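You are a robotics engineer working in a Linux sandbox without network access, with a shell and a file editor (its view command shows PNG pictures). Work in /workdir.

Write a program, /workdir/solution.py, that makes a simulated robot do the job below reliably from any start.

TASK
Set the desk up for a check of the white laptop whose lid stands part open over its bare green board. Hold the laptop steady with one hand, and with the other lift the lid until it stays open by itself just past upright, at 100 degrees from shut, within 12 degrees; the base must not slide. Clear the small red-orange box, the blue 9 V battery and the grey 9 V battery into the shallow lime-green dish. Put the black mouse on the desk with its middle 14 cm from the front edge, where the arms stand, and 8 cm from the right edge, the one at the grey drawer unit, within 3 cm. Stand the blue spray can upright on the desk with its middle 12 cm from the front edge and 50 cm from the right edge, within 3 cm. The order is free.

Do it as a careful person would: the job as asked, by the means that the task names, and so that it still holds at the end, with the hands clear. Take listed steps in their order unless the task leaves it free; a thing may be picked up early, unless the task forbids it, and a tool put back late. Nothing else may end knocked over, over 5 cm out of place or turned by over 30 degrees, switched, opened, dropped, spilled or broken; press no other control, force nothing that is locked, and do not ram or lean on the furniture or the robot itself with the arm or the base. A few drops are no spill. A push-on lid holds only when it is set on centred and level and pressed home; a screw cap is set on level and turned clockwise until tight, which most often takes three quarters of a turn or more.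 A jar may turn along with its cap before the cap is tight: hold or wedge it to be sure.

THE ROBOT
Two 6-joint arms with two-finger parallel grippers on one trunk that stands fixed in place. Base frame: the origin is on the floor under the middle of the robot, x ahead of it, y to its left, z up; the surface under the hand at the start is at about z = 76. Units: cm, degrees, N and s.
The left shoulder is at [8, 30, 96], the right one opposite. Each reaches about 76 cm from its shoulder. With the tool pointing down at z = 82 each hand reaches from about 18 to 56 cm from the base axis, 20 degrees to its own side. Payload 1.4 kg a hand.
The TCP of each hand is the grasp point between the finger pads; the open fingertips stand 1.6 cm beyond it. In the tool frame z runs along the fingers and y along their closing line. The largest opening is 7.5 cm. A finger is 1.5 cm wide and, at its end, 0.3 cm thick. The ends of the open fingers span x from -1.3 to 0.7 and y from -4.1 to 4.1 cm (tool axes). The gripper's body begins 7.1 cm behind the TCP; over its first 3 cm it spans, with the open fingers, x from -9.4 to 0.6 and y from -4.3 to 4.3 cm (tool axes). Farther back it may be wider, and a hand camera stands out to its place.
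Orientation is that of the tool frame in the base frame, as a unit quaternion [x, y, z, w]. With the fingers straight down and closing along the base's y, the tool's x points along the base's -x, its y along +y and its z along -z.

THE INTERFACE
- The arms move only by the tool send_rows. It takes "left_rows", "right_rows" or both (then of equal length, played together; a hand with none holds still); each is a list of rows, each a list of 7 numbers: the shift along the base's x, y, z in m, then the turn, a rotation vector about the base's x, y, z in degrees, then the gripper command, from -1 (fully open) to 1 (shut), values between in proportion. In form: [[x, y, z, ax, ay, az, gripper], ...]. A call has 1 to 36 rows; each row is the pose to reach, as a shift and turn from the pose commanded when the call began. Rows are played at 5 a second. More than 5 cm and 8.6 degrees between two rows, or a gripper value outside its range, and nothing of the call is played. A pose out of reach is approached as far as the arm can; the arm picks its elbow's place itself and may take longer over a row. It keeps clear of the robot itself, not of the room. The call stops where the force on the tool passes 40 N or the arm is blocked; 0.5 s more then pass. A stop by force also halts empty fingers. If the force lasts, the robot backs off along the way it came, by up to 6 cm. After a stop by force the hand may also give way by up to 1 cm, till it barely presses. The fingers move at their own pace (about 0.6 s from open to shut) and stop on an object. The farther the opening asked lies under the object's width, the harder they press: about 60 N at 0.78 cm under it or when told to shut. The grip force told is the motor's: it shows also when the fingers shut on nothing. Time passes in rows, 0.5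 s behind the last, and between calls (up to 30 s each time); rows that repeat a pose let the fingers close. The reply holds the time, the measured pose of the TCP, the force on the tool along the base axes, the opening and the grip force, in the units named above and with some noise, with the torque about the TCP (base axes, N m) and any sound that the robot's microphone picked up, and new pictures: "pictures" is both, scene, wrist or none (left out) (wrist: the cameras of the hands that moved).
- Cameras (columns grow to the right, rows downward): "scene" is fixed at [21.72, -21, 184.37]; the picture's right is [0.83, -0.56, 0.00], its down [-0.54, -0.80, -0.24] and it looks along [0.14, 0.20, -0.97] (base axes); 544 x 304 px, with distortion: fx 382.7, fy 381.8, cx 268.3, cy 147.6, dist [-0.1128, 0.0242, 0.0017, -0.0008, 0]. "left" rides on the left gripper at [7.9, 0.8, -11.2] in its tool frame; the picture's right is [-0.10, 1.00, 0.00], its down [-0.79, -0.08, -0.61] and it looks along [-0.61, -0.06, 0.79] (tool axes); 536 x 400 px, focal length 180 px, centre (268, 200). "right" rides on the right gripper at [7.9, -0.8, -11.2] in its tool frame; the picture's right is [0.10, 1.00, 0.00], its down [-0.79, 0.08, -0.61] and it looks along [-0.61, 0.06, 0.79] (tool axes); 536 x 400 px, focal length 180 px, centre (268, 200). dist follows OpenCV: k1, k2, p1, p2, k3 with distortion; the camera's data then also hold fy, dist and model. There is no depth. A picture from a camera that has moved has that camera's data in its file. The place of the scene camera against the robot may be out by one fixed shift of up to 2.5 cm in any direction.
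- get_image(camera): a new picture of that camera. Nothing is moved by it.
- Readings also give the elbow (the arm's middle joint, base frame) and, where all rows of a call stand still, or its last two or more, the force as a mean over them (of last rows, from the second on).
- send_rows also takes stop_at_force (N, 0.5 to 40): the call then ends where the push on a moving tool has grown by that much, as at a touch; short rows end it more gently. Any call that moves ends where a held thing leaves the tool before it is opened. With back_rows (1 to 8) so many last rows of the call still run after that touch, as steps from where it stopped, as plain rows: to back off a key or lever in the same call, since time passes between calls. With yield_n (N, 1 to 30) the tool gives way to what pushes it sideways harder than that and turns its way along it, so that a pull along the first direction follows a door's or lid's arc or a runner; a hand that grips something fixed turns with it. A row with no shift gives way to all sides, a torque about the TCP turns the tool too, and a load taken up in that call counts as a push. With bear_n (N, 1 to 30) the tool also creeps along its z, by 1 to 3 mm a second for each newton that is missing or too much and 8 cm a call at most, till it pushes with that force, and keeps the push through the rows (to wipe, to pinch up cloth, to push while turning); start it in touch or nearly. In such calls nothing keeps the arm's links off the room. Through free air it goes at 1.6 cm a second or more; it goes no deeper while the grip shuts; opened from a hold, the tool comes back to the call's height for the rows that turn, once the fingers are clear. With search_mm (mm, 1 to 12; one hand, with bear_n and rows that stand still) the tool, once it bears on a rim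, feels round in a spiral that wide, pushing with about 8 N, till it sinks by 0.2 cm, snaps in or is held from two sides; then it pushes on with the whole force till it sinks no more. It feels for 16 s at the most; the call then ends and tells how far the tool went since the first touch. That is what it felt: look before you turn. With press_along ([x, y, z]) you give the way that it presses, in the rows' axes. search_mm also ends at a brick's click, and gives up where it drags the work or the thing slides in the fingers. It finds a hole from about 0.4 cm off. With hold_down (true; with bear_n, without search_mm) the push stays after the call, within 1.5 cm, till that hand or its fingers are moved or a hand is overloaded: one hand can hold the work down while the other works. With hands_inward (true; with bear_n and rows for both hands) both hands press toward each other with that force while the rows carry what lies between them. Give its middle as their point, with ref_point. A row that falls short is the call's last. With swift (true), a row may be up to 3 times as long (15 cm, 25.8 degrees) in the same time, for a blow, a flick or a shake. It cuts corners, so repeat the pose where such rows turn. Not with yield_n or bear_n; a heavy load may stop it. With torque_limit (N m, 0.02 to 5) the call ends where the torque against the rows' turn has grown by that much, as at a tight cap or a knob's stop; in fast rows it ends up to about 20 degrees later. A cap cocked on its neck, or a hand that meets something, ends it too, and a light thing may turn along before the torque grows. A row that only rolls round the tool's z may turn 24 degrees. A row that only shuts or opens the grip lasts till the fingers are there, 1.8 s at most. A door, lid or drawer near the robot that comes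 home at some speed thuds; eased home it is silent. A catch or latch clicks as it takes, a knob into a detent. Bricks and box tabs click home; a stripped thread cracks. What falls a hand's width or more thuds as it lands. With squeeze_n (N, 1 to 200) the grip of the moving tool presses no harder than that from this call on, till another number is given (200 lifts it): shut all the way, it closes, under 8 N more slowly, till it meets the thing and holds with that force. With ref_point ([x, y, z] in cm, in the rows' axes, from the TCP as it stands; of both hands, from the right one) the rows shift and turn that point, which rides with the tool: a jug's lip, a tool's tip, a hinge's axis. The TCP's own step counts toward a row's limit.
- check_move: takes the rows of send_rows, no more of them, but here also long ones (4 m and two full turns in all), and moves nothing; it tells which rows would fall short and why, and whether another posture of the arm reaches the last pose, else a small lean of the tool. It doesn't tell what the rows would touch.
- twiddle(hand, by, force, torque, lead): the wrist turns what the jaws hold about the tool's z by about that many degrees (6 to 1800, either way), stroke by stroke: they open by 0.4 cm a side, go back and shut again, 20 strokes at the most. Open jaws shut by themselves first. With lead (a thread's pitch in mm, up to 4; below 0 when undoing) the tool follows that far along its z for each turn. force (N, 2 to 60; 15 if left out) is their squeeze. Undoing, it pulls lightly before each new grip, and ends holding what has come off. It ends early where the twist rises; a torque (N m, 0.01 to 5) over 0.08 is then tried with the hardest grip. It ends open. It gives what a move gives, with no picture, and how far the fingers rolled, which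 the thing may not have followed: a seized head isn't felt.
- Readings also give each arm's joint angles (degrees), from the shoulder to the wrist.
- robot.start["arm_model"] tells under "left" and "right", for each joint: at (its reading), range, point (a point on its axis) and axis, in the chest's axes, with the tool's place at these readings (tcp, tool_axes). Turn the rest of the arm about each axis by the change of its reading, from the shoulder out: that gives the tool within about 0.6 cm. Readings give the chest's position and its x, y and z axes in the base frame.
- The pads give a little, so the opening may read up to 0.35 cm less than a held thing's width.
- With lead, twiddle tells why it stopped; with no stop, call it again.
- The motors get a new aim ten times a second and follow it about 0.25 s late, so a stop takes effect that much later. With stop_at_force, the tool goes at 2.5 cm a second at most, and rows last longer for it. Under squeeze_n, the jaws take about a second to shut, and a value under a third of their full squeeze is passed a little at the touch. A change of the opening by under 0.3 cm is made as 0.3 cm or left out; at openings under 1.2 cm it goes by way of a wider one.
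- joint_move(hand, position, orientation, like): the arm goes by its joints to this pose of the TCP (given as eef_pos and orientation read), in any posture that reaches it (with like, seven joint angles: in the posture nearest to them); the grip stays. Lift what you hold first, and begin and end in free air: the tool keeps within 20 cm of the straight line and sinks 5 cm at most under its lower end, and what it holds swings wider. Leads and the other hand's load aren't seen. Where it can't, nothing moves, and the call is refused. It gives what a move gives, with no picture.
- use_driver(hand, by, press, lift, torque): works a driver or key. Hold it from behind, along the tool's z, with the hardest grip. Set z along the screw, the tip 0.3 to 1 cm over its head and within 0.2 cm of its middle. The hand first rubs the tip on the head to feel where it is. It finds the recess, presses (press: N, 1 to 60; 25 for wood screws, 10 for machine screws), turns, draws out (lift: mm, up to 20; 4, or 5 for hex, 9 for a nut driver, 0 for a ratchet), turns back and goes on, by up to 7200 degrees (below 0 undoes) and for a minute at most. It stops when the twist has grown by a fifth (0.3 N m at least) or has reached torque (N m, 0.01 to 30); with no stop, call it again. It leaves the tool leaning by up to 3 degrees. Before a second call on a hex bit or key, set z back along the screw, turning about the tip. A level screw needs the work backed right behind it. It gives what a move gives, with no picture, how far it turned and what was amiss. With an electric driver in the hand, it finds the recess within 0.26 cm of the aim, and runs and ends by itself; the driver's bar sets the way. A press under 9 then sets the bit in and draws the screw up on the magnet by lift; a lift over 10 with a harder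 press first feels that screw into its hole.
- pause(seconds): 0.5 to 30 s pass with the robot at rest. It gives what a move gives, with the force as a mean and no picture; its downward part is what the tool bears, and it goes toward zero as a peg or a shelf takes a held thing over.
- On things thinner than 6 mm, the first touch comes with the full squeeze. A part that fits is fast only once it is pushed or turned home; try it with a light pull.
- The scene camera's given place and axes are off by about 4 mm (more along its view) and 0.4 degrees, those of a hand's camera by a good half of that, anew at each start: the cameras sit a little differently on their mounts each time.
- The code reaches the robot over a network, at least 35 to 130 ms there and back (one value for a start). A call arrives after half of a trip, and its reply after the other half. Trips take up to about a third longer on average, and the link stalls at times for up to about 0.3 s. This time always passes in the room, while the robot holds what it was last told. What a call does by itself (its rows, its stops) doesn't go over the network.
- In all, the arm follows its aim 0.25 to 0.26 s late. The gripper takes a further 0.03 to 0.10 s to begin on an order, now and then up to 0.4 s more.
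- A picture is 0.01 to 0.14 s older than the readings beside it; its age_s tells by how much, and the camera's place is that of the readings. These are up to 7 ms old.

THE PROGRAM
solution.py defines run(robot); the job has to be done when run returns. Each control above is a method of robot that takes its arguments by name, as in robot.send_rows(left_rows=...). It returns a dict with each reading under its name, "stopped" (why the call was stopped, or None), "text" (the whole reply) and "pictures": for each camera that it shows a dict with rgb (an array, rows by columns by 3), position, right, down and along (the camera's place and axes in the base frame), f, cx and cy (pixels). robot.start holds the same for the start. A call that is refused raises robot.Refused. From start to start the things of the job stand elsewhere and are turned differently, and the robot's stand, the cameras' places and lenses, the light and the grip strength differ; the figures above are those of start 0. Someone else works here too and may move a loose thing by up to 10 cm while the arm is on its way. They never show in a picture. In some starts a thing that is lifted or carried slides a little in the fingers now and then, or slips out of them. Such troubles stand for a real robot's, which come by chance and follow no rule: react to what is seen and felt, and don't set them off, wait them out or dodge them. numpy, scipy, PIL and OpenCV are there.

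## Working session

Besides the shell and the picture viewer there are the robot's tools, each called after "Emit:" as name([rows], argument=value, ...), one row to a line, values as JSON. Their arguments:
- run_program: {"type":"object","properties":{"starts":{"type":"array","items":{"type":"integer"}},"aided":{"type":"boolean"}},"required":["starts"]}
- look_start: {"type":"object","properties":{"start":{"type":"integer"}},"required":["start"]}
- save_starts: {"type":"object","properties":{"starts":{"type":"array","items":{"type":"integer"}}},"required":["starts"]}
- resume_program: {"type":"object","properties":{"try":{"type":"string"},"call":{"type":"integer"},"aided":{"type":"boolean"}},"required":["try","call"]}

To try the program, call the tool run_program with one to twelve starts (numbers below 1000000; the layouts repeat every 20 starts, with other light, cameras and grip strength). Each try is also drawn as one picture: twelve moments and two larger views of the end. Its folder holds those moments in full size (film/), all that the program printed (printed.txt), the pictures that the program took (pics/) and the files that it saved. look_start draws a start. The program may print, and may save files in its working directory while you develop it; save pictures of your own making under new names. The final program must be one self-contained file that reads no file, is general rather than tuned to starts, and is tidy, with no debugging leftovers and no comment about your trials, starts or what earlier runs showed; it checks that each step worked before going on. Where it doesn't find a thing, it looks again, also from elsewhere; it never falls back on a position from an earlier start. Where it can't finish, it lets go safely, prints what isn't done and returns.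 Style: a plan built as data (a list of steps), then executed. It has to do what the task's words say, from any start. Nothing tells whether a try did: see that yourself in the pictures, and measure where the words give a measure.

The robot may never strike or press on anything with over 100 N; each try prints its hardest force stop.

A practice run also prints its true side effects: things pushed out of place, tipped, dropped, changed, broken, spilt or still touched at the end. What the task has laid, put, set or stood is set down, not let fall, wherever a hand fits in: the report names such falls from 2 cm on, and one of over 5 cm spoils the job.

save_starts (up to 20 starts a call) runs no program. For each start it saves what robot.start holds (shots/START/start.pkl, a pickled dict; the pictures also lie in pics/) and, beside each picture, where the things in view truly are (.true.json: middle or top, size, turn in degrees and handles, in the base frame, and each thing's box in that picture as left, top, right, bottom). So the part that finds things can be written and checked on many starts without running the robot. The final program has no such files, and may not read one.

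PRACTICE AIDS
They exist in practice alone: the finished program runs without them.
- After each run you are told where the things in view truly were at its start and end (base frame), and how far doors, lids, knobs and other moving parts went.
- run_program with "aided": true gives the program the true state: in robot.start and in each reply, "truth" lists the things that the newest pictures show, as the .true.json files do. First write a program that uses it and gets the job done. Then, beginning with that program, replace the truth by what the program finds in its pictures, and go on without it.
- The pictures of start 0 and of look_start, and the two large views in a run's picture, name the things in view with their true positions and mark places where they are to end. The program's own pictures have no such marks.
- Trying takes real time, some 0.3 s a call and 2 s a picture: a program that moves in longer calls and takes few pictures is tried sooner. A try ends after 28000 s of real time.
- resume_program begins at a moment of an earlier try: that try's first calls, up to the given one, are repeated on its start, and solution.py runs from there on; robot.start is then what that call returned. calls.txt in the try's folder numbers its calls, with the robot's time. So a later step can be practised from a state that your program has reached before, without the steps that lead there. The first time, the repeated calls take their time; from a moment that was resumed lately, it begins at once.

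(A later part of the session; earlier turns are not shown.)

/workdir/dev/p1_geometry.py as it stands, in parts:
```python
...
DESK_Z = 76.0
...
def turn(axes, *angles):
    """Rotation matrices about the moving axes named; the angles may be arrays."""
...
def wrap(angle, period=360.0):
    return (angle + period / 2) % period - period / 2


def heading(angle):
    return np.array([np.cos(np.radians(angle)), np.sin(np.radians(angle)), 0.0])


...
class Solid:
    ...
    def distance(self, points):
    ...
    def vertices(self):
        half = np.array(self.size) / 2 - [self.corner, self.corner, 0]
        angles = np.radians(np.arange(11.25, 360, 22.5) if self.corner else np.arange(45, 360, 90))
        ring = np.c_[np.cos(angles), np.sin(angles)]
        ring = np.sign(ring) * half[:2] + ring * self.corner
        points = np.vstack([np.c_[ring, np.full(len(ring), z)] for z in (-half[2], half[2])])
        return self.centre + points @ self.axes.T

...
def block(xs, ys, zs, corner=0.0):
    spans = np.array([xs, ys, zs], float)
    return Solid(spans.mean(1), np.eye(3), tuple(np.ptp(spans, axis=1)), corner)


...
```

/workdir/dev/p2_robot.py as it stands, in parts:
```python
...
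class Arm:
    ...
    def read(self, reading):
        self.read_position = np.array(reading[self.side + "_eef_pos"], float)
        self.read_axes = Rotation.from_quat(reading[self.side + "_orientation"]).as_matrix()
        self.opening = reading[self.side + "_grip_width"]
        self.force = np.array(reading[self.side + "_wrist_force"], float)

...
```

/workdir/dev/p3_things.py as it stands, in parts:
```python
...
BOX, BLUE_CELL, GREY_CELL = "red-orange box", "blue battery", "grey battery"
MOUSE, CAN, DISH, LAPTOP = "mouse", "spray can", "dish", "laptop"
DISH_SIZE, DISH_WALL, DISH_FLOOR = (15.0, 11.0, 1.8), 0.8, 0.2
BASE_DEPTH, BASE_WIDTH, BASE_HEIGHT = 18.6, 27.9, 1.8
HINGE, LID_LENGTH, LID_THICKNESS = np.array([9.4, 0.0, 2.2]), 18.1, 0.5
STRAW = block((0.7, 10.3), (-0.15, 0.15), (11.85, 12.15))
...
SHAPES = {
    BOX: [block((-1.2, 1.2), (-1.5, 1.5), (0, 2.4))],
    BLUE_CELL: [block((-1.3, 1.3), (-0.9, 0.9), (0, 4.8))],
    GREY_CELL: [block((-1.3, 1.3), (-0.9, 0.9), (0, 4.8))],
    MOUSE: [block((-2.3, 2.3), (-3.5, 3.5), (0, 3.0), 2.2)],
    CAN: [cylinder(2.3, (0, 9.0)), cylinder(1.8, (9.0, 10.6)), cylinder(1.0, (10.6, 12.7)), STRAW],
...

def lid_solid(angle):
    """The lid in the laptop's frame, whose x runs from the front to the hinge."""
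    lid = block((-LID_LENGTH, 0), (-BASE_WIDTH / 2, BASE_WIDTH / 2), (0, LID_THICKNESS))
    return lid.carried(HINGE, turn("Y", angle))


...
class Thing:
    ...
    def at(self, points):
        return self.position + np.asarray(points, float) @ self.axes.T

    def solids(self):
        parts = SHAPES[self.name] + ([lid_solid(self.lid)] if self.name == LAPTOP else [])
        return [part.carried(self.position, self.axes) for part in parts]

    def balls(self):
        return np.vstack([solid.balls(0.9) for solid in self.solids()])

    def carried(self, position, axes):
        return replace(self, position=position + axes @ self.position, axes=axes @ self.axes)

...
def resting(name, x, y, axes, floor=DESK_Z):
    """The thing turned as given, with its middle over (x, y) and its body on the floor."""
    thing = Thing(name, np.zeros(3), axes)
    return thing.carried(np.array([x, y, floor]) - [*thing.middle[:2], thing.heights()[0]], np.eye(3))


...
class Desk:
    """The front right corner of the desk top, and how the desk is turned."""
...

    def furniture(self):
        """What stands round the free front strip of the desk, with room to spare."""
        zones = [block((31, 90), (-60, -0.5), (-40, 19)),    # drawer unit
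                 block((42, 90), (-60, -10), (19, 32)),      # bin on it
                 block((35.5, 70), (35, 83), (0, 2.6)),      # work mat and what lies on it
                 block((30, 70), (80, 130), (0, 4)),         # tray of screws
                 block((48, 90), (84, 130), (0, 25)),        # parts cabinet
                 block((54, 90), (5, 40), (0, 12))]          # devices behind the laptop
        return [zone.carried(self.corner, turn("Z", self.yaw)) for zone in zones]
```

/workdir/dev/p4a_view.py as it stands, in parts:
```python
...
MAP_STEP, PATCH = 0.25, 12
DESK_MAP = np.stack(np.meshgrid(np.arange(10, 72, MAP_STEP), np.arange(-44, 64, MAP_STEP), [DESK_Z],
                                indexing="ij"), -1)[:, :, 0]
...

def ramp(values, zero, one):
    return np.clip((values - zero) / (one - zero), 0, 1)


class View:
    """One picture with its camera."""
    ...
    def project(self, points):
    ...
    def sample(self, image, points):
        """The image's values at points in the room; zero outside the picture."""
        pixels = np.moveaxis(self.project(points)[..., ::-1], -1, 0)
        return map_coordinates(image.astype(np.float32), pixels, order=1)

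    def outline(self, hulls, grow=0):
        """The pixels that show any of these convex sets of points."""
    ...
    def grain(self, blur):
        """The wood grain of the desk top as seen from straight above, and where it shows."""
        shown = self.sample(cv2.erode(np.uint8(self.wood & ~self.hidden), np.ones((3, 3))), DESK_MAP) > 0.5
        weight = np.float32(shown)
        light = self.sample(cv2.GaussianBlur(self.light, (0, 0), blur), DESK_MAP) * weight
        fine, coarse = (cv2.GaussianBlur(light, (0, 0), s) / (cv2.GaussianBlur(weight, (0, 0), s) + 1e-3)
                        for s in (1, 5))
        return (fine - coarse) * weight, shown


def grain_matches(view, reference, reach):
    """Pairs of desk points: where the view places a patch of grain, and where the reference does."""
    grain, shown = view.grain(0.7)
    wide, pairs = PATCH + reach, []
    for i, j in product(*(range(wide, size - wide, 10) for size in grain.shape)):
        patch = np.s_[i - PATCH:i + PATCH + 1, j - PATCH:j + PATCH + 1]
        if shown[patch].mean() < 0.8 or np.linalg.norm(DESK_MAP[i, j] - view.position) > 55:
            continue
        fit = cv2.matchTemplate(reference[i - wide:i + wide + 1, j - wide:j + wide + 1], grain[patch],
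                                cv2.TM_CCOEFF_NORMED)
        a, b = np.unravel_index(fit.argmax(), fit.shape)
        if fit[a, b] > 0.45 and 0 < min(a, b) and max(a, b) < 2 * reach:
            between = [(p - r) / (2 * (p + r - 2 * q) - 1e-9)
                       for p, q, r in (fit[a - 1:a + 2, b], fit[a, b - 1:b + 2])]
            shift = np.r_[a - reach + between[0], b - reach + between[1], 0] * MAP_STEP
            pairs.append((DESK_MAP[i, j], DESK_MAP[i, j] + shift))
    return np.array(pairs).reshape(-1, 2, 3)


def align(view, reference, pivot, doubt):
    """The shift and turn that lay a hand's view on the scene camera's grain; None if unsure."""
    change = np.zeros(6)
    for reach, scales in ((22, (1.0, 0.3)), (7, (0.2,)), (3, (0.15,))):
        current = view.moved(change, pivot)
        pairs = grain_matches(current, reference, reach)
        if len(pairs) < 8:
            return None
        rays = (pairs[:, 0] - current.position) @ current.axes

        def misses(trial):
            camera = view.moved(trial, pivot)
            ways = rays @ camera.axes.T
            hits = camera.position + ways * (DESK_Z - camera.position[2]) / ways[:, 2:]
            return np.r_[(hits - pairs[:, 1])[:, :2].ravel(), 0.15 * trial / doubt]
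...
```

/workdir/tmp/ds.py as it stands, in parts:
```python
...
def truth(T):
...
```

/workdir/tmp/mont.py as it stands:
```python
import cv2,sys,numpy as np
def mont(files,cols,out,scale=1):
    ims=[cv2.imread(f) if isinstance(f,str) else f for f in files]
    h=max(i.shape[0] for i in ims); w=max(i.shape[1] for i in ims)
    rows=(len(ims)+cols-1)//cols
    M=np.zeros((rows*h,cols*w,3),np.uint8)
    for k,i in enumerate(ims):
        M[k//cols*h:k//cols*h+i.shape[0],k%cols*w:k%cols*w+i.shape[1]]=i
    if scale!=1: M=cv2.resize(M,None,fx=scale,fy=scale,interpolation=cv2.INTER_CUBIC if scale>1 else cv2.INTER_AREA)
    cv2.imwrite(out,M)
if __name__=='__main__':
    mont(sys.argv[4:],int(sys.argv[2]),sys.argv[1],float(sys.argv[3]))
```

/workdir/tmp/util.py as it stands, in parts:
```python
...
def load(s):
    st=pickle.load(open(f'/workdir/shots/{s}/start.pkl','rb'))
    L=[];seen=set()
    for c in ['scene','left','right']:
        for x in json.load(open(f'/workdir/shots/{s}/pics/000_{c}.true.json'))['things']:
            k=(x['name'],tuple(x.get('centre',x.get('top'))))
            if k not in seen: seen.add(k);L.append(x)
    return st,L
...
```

View /workdir/tmp/a.png

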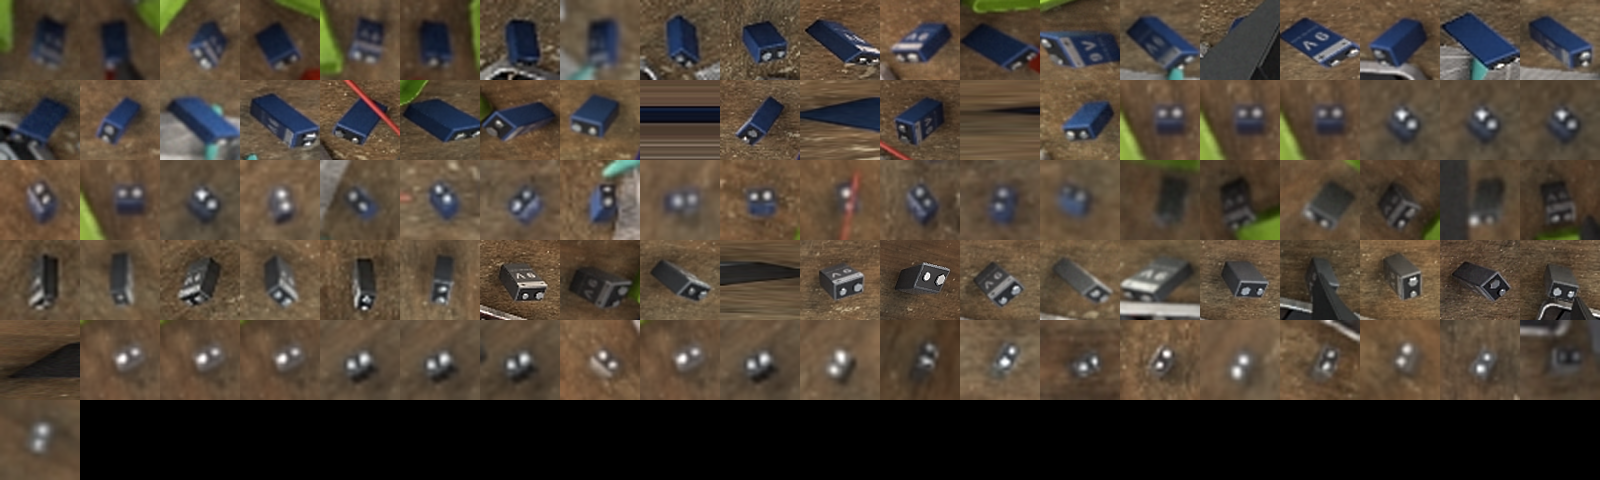

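```bash
cd /workdir; python3 - <<'E'
s=open('/workdir/dev/p4a_view.py').read()
s=s.replace('''        return (fine - coarse) * weight, shown
''','''        return (fine - coarse) * weight, shown

    def judge_colours(self):
        """How much each pixel looks like each colour, measured against the wood of the desk."""
        wood = self.wood & ~self.hidden
        on_strip = wood & self.outline([WORK_STRIP.vertices()])
        wood = next(mask for mask in (on_strip, wood, np.ones_like(wood)) if mask.sum() > 300)
        light, green = (part - np.median(part[wood]) for part in (self.light, self.greenness))
        warm = self.warmth / max(np.median(self.warmth[wood]), 0.3)
        cool, blue = ramp(warm, 0.78, 0.34), ramp(warm, -0.05, -0.6)
        self.colours = {
            "cool": cool, "blue": blue, "grey": cool * (1 - blue),
            "violet": blue * ramp(green, -0.15, -0.3),
            "black": cool * (1 - blue) * ramp(light, -0.15, -0.5),
            "white": cool * ramp(light, -0.3, 0.3),
            "board": cool * ramp(green, 0.05, 0.2),
            "lime": (1 - cool) * ramp(green, 0.15, 0.4),
            "red": ramp(warm, 1.1, 1.7) * ramp(green, -0.08, -0.28),
            "top": (1 - cool) * ramp(light, -0.9, -0.55)}

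    def cover(self, row_sums, hulls):
        """Sums of some images over the outline of each convex set of points (n, m, 3)."""
        pixels = self.project(hulls)
        a = np.take_along_axis(pixels, (pixels @ COMPASS).argmax(1)[..., None], 1)
        edges = (np.roll(a, -1, 1) - a)[:, None]
        top, bottom = np.clip([a[..., 1].min(1), a[..., 1].max(1)], 0, len(row_sums) - 1)[..., None]
        rows = top + (bottom - top) * (1 - np.cos(ROW_PHASES)) / 2
        share = (rows[..., None] - a[:, None, :, 1]) / (edges[..., 1] + 1e-9)
        crossed, columns = (share >= 0) & (share <= 1), a[:, None, :, 0] + share * edges[..., 0]
        left, right = (cv2.remap(row_sums, np.float32(np.clip(side + 0.5, 0, row_sums.shape[1] - 1)),
                                 np.float32(rows), cv2.INTER_LINEAR)
                       for side in (np.where(crossed, columns, 1e6).min(-1),
                                    np.where(crossed, columns, -1e6).max(-1)))
        heights = (bottom - top) * np.sin(ROW_PHASES) * ROW_PHASES[0]
        return ((right - left) * heights[..., None]).sum(1).T
''')
s=s.replace('''

def ramp(''','''COMPASS = np.array([heading(angle)[:2] for angle in range(0, 360, 15)]).T
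ROW_PHASES = (np.arange(24) + 0.5) * np.pi / 24
WORK_STRIP = block((18, 55), (-32, 45), (DESK_Z, DESK_Z))


def ramp(''')
open('/workdir/dev/p4a_view.py','w').write(s)
s=open('/workdir/dev/p3_things.py').read()
s=s.replace('''

def lid_solid''','''
# The ways in which a thing can come to rest, the usual one first.
RESTS = {name: [np.eye(3)] for name in SHAPES}
RESTS[BOX] = [np.eye(3), turn("X", 90)]
RESTS[CAN] = [np.eye(3), turn("Y", 90)]
RESTS[BLUE_CELL] = RESTS[GREY_CELL] = [np.eye(3), turn("X", 90), turn("Y", 90)]

# The points whose hull a camera sees of each thing.
HULLS = {name: np.vstack([part.vertices() for part in parts if part is not STRAW])
         for name, parts in SHAPES.items()}
HULLS[MOUSE] = np.array([turn("ZY", around, up)[:, 0] * [2.3, 3.5, 1.5] + [0, 0, 1.5]
                         for around in range(0, 360, 20) for up in range(-75, 76, 25)])


def lid_solid''')
s=s.replace('''    def balls(self):
        return np.vstack([solid.balls(0.9)''','''    def hulls(self):
        lid = [self.solids()[1].vertices()] if self.name == LAPTOP else []
        return [self.at(HULLS[self.name])] + lid

    def balls(self):
        return np.vstack([solid.balls(0.9)''')
s=s.replace('''    def furniture(self):''','''    def top(self):
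        return block((0, 75), (0, 140), (0, 0)).carried(self.corner, turn("Z", self.yaw))

    def furniture(self):''')
open('/workdir/dev/p3_things.py','w').write(s)
E
cat > dev/p4b_find.py <<'E'


# ---------------------------------------------------------------- finding things in pictures

# For each thing: the colour of all of it, the colour that tells it from others, and the least
# share of its outline that the telling colour fills.
COLOURS = {LAPTOP: ("cool", "board", 0.04), DISH: ("lime", "lime", 0.5), CAN: ("cool", "violet", 0.08),
           MOUSE: ("cool", "black", 0.4), BOX: ("red", "red", 0.45),
           BLUE_CELL: ("cool", "blue", 0.12), GREY_CELL: ("cool", "grey", 0.45)}
NEIGHBOURS = np.array(list(product((0, -1, 1), repeat=3)))


def find_desk(views):
    """The desk's front and right edges are where its wood ends."""
    points = DESK_MAP[DESK_MAP[..., 0] < 48]
    wood = sum(view.sample((2 * view.colours["top"] - 1) * ~view.hidden, points) for view in views)
    step, best = np.repeat([1, -1], 10), (0, None)
    for yaw in np.arange(-10, 10.1, 0.5):
        places = points @ turn("Z", yaw)[:, :2] / MAP_STEP
        corner, strength = [], 0
        for axis, (low, high) in enumerate(((11, 40), (-41, -12))):
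            bins = np.arange(low / MAP_STEP - 10, high / MAP_STEP + 10)
            profile = np.histogram(places[:, axis] + DITHER[:len(places)], bins, weights=wood)[0]
            edges = np.convolve(profile, step, "valid")
            corner.append(low + edges.argmax() * MAP_STEP)
            strength += edges.max()
        if strength > best[0]:
            best = strength, Desk(turn("Z", yaw) @ [*corner, DESK_Z], yaw)
    return best[1]


DITHER = np.random.default_rng(0).uniform(-0.5, 0.5, DESK_MAP[..., 0].size)


class Finder:
    """Fits the outline of one thing to several views at once."""

    def __init__(self, name, views, desk, others):
        self.name, self.views, self.desk, self.others = name, views, desk, others
        body, mark, self.least_mark = COLOURS[name]
        self.marks, self.row_sums = [], []
        for view in views:
            covered = view.outline([hull for other in others if other.name != DISH
                                    for hull in other.hulls()], 1)
            plain = view.plain & ~covered & ~view.hidden
            telling = (mark in ("red", "lime", "blue", "violet")) & ~covered & ~view.hidden
            marked = view.colours[mark] * (plain | telling)
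            layers = np.dstack([np.where(plain, view.colours[body], marked), np.where(plain, 1, marked),
                                marked, ~view.hidden])
            self.marks.append(marked)
            self.row_sums.append(np.float32(np.pad(layers.cumsum(1), ((0, 0), (1, 0), (0, 0)))))

    def floor(self, place):
        dishes = [other for other in self.others if other.name == DISH]
        return DESK_Z + DISH_FLOOR * any(in_dish(np.r_[place[:2], DESK_Z], dish) for dish in dishes)

    def judge(self, thing, changes=np.zeros((1, 3))):
        """For the thing moved by each (x, y, yaw): a score, and the shares that fit and tell."""
        middle = thing.middle
        hull = thing.hulls()[0] - middle
        wider = hull * (1 + 1.6 / np.ptp(hull, axis=0))
        inside, around = (sum(
            view.cover(sums, points @ turn("Z", changes[:, 2]).transpose(0, 2, 1)
                       + (middle + changes * [1, 1, 0])[:, None])
            for view, sums in zip(self.views, self.row_sums)) for points in (hull, wider))
        body, judged, marked, _ = inside
        score = 3 * body - judged - around[0]
        return score, (body + 2) / (judged + 4), marked / (judged + 4)

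    def refine(self, thing, spread, yaws):
        """The best score and place of the thing near where it is, resting as it does."""
        offsets = np.linspace(-spread, spread, 5)
        changes = np.array(list(product(offsets, offsets, yaws)))
        best = changes[self.judge(thing, changes)[0].argmax()]
        step = np.array([spread / 3, spread / 3, 10.0 * (len(yaws) > 1)])
        for _ in range(30):
            scores = self.judge(thing, best + NEIGHBOURS * step)[0]
            best = best + NEIGHBOURS[scores.argmax()] * step
            step = step * (0.5 if scores.argmax() == 0 else 1)
            if step[0] < 0.03:
                break
        place = thing.middle[:2] + best[:2]
        axes = turn("Z", best[2]) @ thing.axes
        return scores.max(), replace(resting(self.name, *place, axes, self.floor(place)), lid=thing.lid)

    def fit_near(self, place, spread):
        """The best fit near a place, in any way that the thing can rest; None if it is not there."""
        fits = []
        for k, rest in enumerate(RESTS[self.name]):
            yaws = np.arange(-90, 90, 22.5)
            if self.name == LAPTOP:
                yaws = np.arange(-40, 41, 10)
            elif self.name == CAN:
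                yaws = np.arange(0, 360, 22.5) if k else [0]
            start = resting(self.name, *place[:2], rest, self.floor(place))
            score, thing = self.refine(start, spread, yaws)
            fits.append((score - 0.2 * abs(score) * (k > 0), thing))
        score, thing = max(fits, key=lambda fit: fit[0])
        _, fitting, telling = self.judge(thing)
        self.info = (score, fitting[0], telling[0])
        return (score, thing) if score > 4 and fitting > 0.58 and telling > self.least_mark else None

    def search(self):
        """The best fit anywhere on the free part of the desk, or None."""
        size = np.ptp(HULLS[self.name], axis=0)
        points = DESK_MAP[::2, ::2]
        heat = sum(view.sample(marked, points + [0, 0, size[2] * share])
                   for view, marked in zip(self.views, self.marks) for share in (0.25, 0.6))
        heat = cv2.GaussianBlur(heat, (0, 0), min(size[0] / 2, 6))
        zones = [zone.distance(points + [0, 0, 1]) for zone in self.desk.furniture()]
        heat[(self.desk.top().distance(points) > 0.5) | (np.min(zones, 0) < -0.9)] = 0
        fits = []
        for _ in range(3):
            place = points[np.unravel_index(heat.argmax(), heat.shape)]
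            fits.append(self.fit_near(place, 0.6 + size[0] / 4))
            heat[np.linalg.norm(points - place, axis=-1) < 2 + size[1] / 2] = 0
        return max(filter(None, fits), key=lambda fit: fit[0], default=(0, None))[1]


def in_dish(point, dish, margin=0.0):
    local = (point - dish.position) @ dish.axes
    return bool(np.all(np.abs(local[..., :2]) < np.array(DISH_SIZE[:2]) / 2 - margin))


def with_straw(can, views):
    """The can turned about its axis so that its straw lies along the thin red line seen."""
    spins = np.arange(0, 360, 3.0)
    line = np.linspace([2.5, 0, STRAW.centre[2]], [9.8, 0, STRAW.centre[2]], 16)
    points = can.at(line @ turn("Z", spins).transpose(0, 2, 1))
    scores = np.where(points[:, -1, 2] < DESK_Z, -1.0, 0.0)
    for view in views:
        ridge = cv2.morphologyEx(-view.greenness, cv2.MORPH_TOPHAT, np.ones((7, 7)))
        ridge = ramp(ridge, 0.02, 0.15) * ~view.hidden
        scores += np.max([view.sample(ridge, points + 0.3 * shift).mean(1)
                          for shift in np.vstack([np.zeros(3), np.eye(3), -np.eye(3)])], 0) ** 2
    with_straw.info = np.sort(scores)[[-1, -12]]
    return replace(can, axes=can.axes @ turn("Z", spins[scores.argmax()]))


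def lid_angle(laptop, views):
    """The angle at which the lid's white rim lies over white pixels that end at its edge."""
    angles = np.arange(20, 131, 1.0)
    half = BASE_WIDTH / 2

    def rim(inset):
        end, side = inset - LID_LENGTH, half - inset
        points = np.vstack([np.linspace([end, -12, 0], [end, 12, 0], 24)]
                           + [np.linspace([-7, y, 0], [-16.5, y, 0], 10) for y in (-side, side)])
        return laptop.at(HINGE + (points + [0, 0, LID_THICKNESS / 2]) @ turn("Y", angles).transpose(0, 2, 1))

    scores = 0
    for view in views:
        white = view.colours["white"] * ~view.hidden
        other = (1 - view.colours["white"]) * ~view.hidden
        beside = np.maximum(view.sample(other, rim(-1.0)), view.sample(other, rim(3.0)))
        scores = scores + (view.sample(white, rim(0.7)) * beside).mean(1)
    scores = np.convolve(scores, [1, 2, 3, 2, 1], "same") / 9
    lid_angle.info = scores.max(), scores[np.abs(angles - angles[scores.argmax()]) > 10].max()
    return angles[scores.argmax()]
E
cat > tmp/t7.py <<'E'
from ds import *
from mont import mont
ALL=pickle.load(open('all.pkl','rb')); G={}
for tag,c,p,pos,ax,hid,sh in ALL:
    v=View(p); v.position,v.axes,v.hidden=pos,ax,hid; v.rgb=p['rgb']; G.setdefault(tag,[]).append(v)
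sel=sys.argv[1:] or list(G)
for tag in sel:
    V=G[tag]; th,desk0=truth(load(int(tag.split('.')[0]))[1]); t0=time.time()
    for v in V: v.judge_colours()
    desk=find_desk(V)
    for v in V: v.plain=v.outline([desk.top().vertices()])&~v.outline([z.vertices() for z in desk.furniture()],1)
    F={}; o=f'{tag:5s} desk {(desk.corner-desk0.corner)[:2].round(1)} {desk.yaw}'
    for n in COLOURS:
        f=Finder(n,V,desk,list(F.values())); t=f.search()
        if t is None: o+=f' | {n[:4]} NONE'; continue
        if n==LAPTOP: t.lid=lid_angle(t,V)
        if n==CAN: t=with_straw(t,V)
        F[n]=t; e=(t.middle-th[n].middle)[:2]; _,a,b=f.judge(t)
        o+=f' | {n[:4]} {np.linalg.norm(e):.1f} {wrap(t.yaw-th[n].yaw,360 if n==CAN else 180):3.0f}'+(f' {t.lid:.0f}' if n==LAPTOP else '')+('' if t.upright else ' LY')+f' {a[0]*10:.0f}/{b[0]*100:.0f}'
    print(o,f'{time.time()-t0:.0f}s',flush=True)
E
cd tmp; python3 t7.py 1.0 2.0 3.0 4.0 5.0 6.0 1.1 2.1 3.1 4.1 5.1 6.1 1.2 3.2 6.2
```

```text
1.0   desk [-0.2 -0.2] 0.0 | lapt 0.4   0 54 10/13 | dish 0.3   2 10/98 | spra 0.4  21 10/67 | mous 0.6  -4 9/72 | red- 0.1   5 9/89 | blue 0.3  -2 9/79 | grey 0.2 -14 9/88 2s
2.0   desk [-1.  0.] -0.5 | lapt 0.2  -0 54 10/19 | dish 0.2  -0 10/97 | spra 0.2  18 10/69 | mous 0.5   6 8/71 | red- 0.1  -8 9/89 | blue 0.0   3 9/46 | grey 0.2 -14 8/79 2s
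3.0   desk [1. 0.] 0.0 | lapt 0.9  -0 53 10/14 | dish 0.9  -1 10/95 | spra 0.6  19 10/57 | mous 0.6   6 9/81 | red- 0.7   1 9/90 | blue 0.6  36 9/53 | grey 0.7  -7 8/76 2s
4.0   desk [-0.5  0.3] -0.5 | lapt 0.3   0 54 10/17 | dish 0.0   0 10/96 | spra 0.1  20 10/64 | mous 0.5   3 9/77 | red- 0.1   1 8/80 | blue 0.1 -12 10/55 | grey 0.0  -3 8/83 2s
5.0   desk [ 0.7 -0.4] -0.5 | lapt 0.3  -1 53 9/17 | dish 0.6  -1 10/95 | spra 0.8  20 10/55 | mous 1.1   3 8/69 | red- 0.5   7 7/67 | blue 0.8 -13 9/31 | grey 0.8   7 7/71 2s
6.0   desk [-0.5 -0.2] 0.0 | lapt 0.1   1 55 10/5 | dish 0.1  -0 10/97 | spra 0.2  21 10/72 | mous 0.7  -5 9/67 | red- 0.1  -3 9/85 | blue 0.1  -3 10/69 | grey 0.1   8 8/80 2s
1.1   desk [-0.5  0.2] 0.0 | lapt 0.4  -0 54 10/17 | dish 0.2   1 10/98 | spra 0.5  21 9/59 | mous 0.3  -4 9/77 | red- 0.1 -10 9/90 | blue 0.4   2 10/81 | grey 0.2   4 9/88 2s
2.1   desk [-1.   0.5] -0.5 | lapt 0.3  -1 53 10/22 | dish 0.1  -0 10/98 | spra 0.3  18 10/65 | mous 0.3   0 9/77 | red- 0.1   1 9/89 | blue 0.0  10 9/53 | grey 0.2   2 8/82 2s
3.1   desk [0.5 0.4] -0.5 | lapt 0.8  -1 54 10/18 | dish 0.8  -1 10/98 | spra 0.4  22 10/46 | mous 0.4   3 9/83 | red- 0.7   1 9/90 | blue 0.6  16 9/48 | grey 0.6  -9 8/83 2s
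4.1   desk [-0.2  0.2] 0.0 | lapt 0.1  -0 54 10/19 | dish 0.1   0 10/97 | spra 0.1  20 10/65 | mous 0.3  -2 9/80 | red- 0.1  -0 9/86 | blue 0.0 -16 9/47 | grey 0.1  -4 9/86 2s
5.1   desk [0.4 0.3] -1.5 | lapt 0.6  -1 53 9/19 | dish 0.6  -2 10/98 | spra 0.8  20 10/45 | mous 1.0  -8 9/77 | red- 0.7   0 7/74 | blue 0.8  -3 9/42 | grey 0.6  -3 8/76 2s
6.1   desk [-0.5  0. ] 0.0 | lapt 0.2   0 55 10/11 | dish 0.1  -0 10/99 | spra 0.3  21 10/65 | mous 0.5  -6 9/67 | red- 0.2   4 9/88 | blue 0.2  11 10/60 | grey 0.3  -0 9/85 2s
1.2   desk [-0.2  0.5] 0.0 | lapt 1.1  -4 52 9/15 | dish 0.3   1 10/98 | spra 0.2  24 9/33 | mous 0.5  -1 9/71 | red- 0.1   4 9/92 | blue 0.3  -3 10/85 | grey 23.3  50 10/97 2s
3.2   desk [0.2 1. ] -1.0 | lapt 2.0  -1 50 9/13 | dish 0.8   0 10/96 | spra 0.7  22 10/26 | mous 0.7   0 9/88 | red- 0.6   0 9/89 | blue 0.6 -15 9/38 | grey 0.6   1 8/83 2s
6.2   desk [-0.5  0. ] 0.0 | lapt 2.3  -1 46 9/13 | dish 0.1  -0 10/98 | spra 0.1  21 10/39 | mous 0.6   1 9/65 | red- 0.1   1 9/93 | blue 0.1  -3 10/65 | grey 0.3  -5 8/80 2s
```

```bash
cd /workdir/tmp; cat > t8.py <<'E'
from ds import *
from mont import mont
ALL=pickle.load(open('all.pkl','rb')); ims=[]
for tag,c,p,pos,ax,hid,sh in ALL:
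    if c=='scene' or tag.split('.')[0] not in('1','2','4','6') or tag[-1]=='s': continue
    v=View(p); v.position,v.axes=pos,ax; th,_=truth(load(int(tag.split('.')[0]))[1]); t=th[MOUSE]
    d=(t.middle-pos)@ax[:,2]
    u=v.project(t.middle); r=6*180/d
    if d<5 or d>32 or not(20<u[0]<520 and 15<u[1]<380) or hid[int(u[1]),int(u[0])]: continue
    S=260/(2*r); M=np.array([[S,0,130-S*u[0]],[0,S,130-S*u[1]]]); im=cv2.warpAffine((255*(p['rgb']/255.)**.5).astype(np.uint8),M,(260,260),flags=cv2.INTER_CUBIC)
    cv2.polylines(im,[cv2.convexHull(np.int32((v.project(t.hulls()[0])-u)*S+130))],True,(0,255,255)); ims.append(im[...,::-1])
mont(ims,6,'a.png')
E
python3 t8.py; python3 t7.py $(for i in $(seq 0 39); do echo $i.s; done) | cut -c1-230 > s.txt; python3 - <<'E'
import re
for l in open('/workdir/tmp/s.txt'):
    P=l.split('|'); bad=[]
    for p in P[1:]:
        w=p.split()
        if w[1]=='NONE' or float(w[1])>1.0 or 'LY' in p or (w[0]=='spra' and abs(float(w[2])-20)>8) or (w[0]=='lapt' and abs(float(w[3])-55)>4): bad.append(p)
    print(P[0],*bad)
E
```

```text
0.s   desk [-0.5  0. ] 0.0 
1.s   desk [-0.5 -0.2] 0.0 
2.s   desk [-0.8  0. ] 0.0   spra 0.2 138 10/69 
3.s   desk [1.5 0.2] 0.0 
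4.s   desk [-0.2  0.2] 0.0 
5.s   desk [ 1.8 -0.5] 0.0   blue 16.7 -85 LY 8/25   grey 37.8  65 9/64 2s

6.s   desk [-0.8 -0.2] -0.5 
7.s   desk [ 2.5 -0.1] 0.5   grey 32.5  10 LY 9/90 2s

8.s   desk [-0.8 -0.2] 0.0   spra 0.4 139 10/70 
9.s   desk [-0.3  0.3] -0.5 
10.s  desk [-0.8  0.8] 0.0 
11.s  desk [-0.8 -0.5] 0.0 
12.s  desk [-0.2  0. ] 0.0 
13.s  desk [-0.8 -0.5] 0.0 
14.s  desk [9.3 0.4] -3.0   mous 50.1  69 10/65   grey 47.2   4 LY 10/91 2s

15.s  desk [ 0.1 -0.3] 0.5 
16.s  desk [-0.5 -0.2] 0.0 
17.s  desk [-0.5  0. ] 0.0 
18.s  desk [-0.5  0.3] -0.5   grey 83.0 -20 LY 10/95 2s

19.s  desk [-0.5 -1.2] 0.0   dish 1.3  -0 9/95   spra 1.0  41 9/73   mous 1.3   6 8/76 
20.s  desk [-0.5  0. ] 0.0 
21.s  desk [-1.  -0.2] -0.5 
22.s  desk [-0.5  0. ] 0.0 
23.s  desk [1.5 0.2] 0.0 
24.s  desk [-0.2  0.2] 0.0 
25.s  desk [ 2.2 -0.8] 1.5   blue 16.1 -59 LY 8/45   grey 37.8  37 9/70 2s

26.s  desk [ 0. -0.] 0.5   spra 0.3 -93 10/61 
27.s  desk [2.2 0.1] -0.5   grey 48.9 -85 LY 9/88 2s

28.s  desk [-1.3  0. ] -0.5   spra 0.5 -179 10/75 
29.s  desk [-0.5  0.3] -0.5 
30.s  desk [-0.7 -0.3] 0.5 
31.s  desk [-0.2  0.2] 0.0 
32.s  desk [-0.2 -0.3] 0.5 
33.s  desk [-0.5  0. ] 0.0 
34.s  desk [ 1.5 -0.2] 0.0 
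35.s  desk [-0.8  0.3] -0.5 
36.s  desk [-0.2  0. ] 0.0 
37.s  desk [-0.8 -0.2] -0.5 
38.s  desk [-0.2  0. ] 0.0   grey 77.5 -38 LY 9/89 2s

39.s  desk [-0.   0.7] 0.5   lapt 1.2   0 53 10/23   spra 0.8  53 10/70   mous 16.0  16 7/59   grey 14.1  54 LY 9/91 2s
```

View /workdir/tmp/a.png

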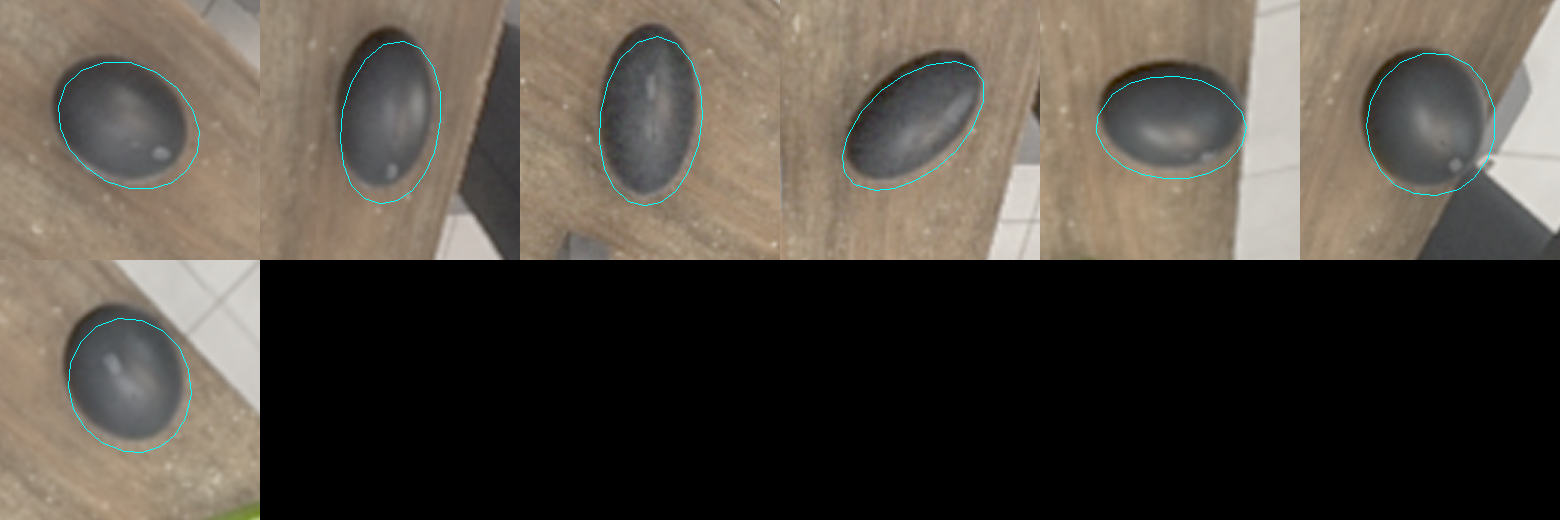

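```bash
cd /workdir/tmp; cat > t9.py <<'E'
from ds import *
from mont import mont
from scipy.optimize import minimize
ALL=pickle.load(open('all.pkl','rb')); S=[]; ims=[]
for tag,c,p,pos,ax,hid,sh in ALL:
    s=tag.split('.')[0]
    v=View(p); v.position,v.axes,v.hidden=pos,ax,hid
    if (tag,c) in(('1.0','left'),('1.0','right'),('3.2','left'),('6.0','scene'),('3.0','left'),('2.0','scene')):
        im=(255*(p['rgb']/255.)**.5).astype(np.uint8)
        for z,col in((76,(0,255,0)),(79,(255,0,0)),(86,(0,255,255))):
            for P in (np.linspace([15,-39,z],[15,39,z],60),np.linspace([-14,39,z],[15,39,z],20),np.linspace([-14,-39,z],[15,-39,z],20)):
                for u in v.project(P): cv2.circle(im,tuple(np.int32(u+.5)),0,col,-1)
        ims.append(im[...,::-1])
    if s not in('1','2','4','6','0','8','11','12','13','16','17') : continue
    th,desk=truth(load(int(s))[1]); v.judge_colours(); v.plain=v.outline([desk.top().vertices()])
    S.append((Finder(MOUSE,[v],desk,[t for n,t in th.items() if n!=MOUSE]),th[MOUSE]))
mont(ims,3,'a.png')
def shape(q):
    a,b,c,zc,y0=q; P=np.array([turn("ZY",ar,up)[:,0]*[a,b,c]+[0,y0,zc] for ar in range(0,360,20) for up in range(-75,76,15)]); P[:,2]=np.maximum(P[:,2],0); return P
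def f(q):
    P=shape(q); t=0
    for F,th in S:
        b,j,_,_=F.views[0].cover(F.row_sums[0],th.at(P)[None]); t+=(2*b-j)[0]
    return -t
r=minimize(f,[2.3,3.5,1.5,1.2,0.1],method='Nelder-Mead',options=dict(xatol=.02,fatol=5)); print(r.x,r.fun,f([2.3,3.5,1.5,1.5,0]))
E
python3 t9.py
```

```text
[2.06 3.33 2.27 0.78 0.1 ] -30825.632741880283 -27186.14782777707
```

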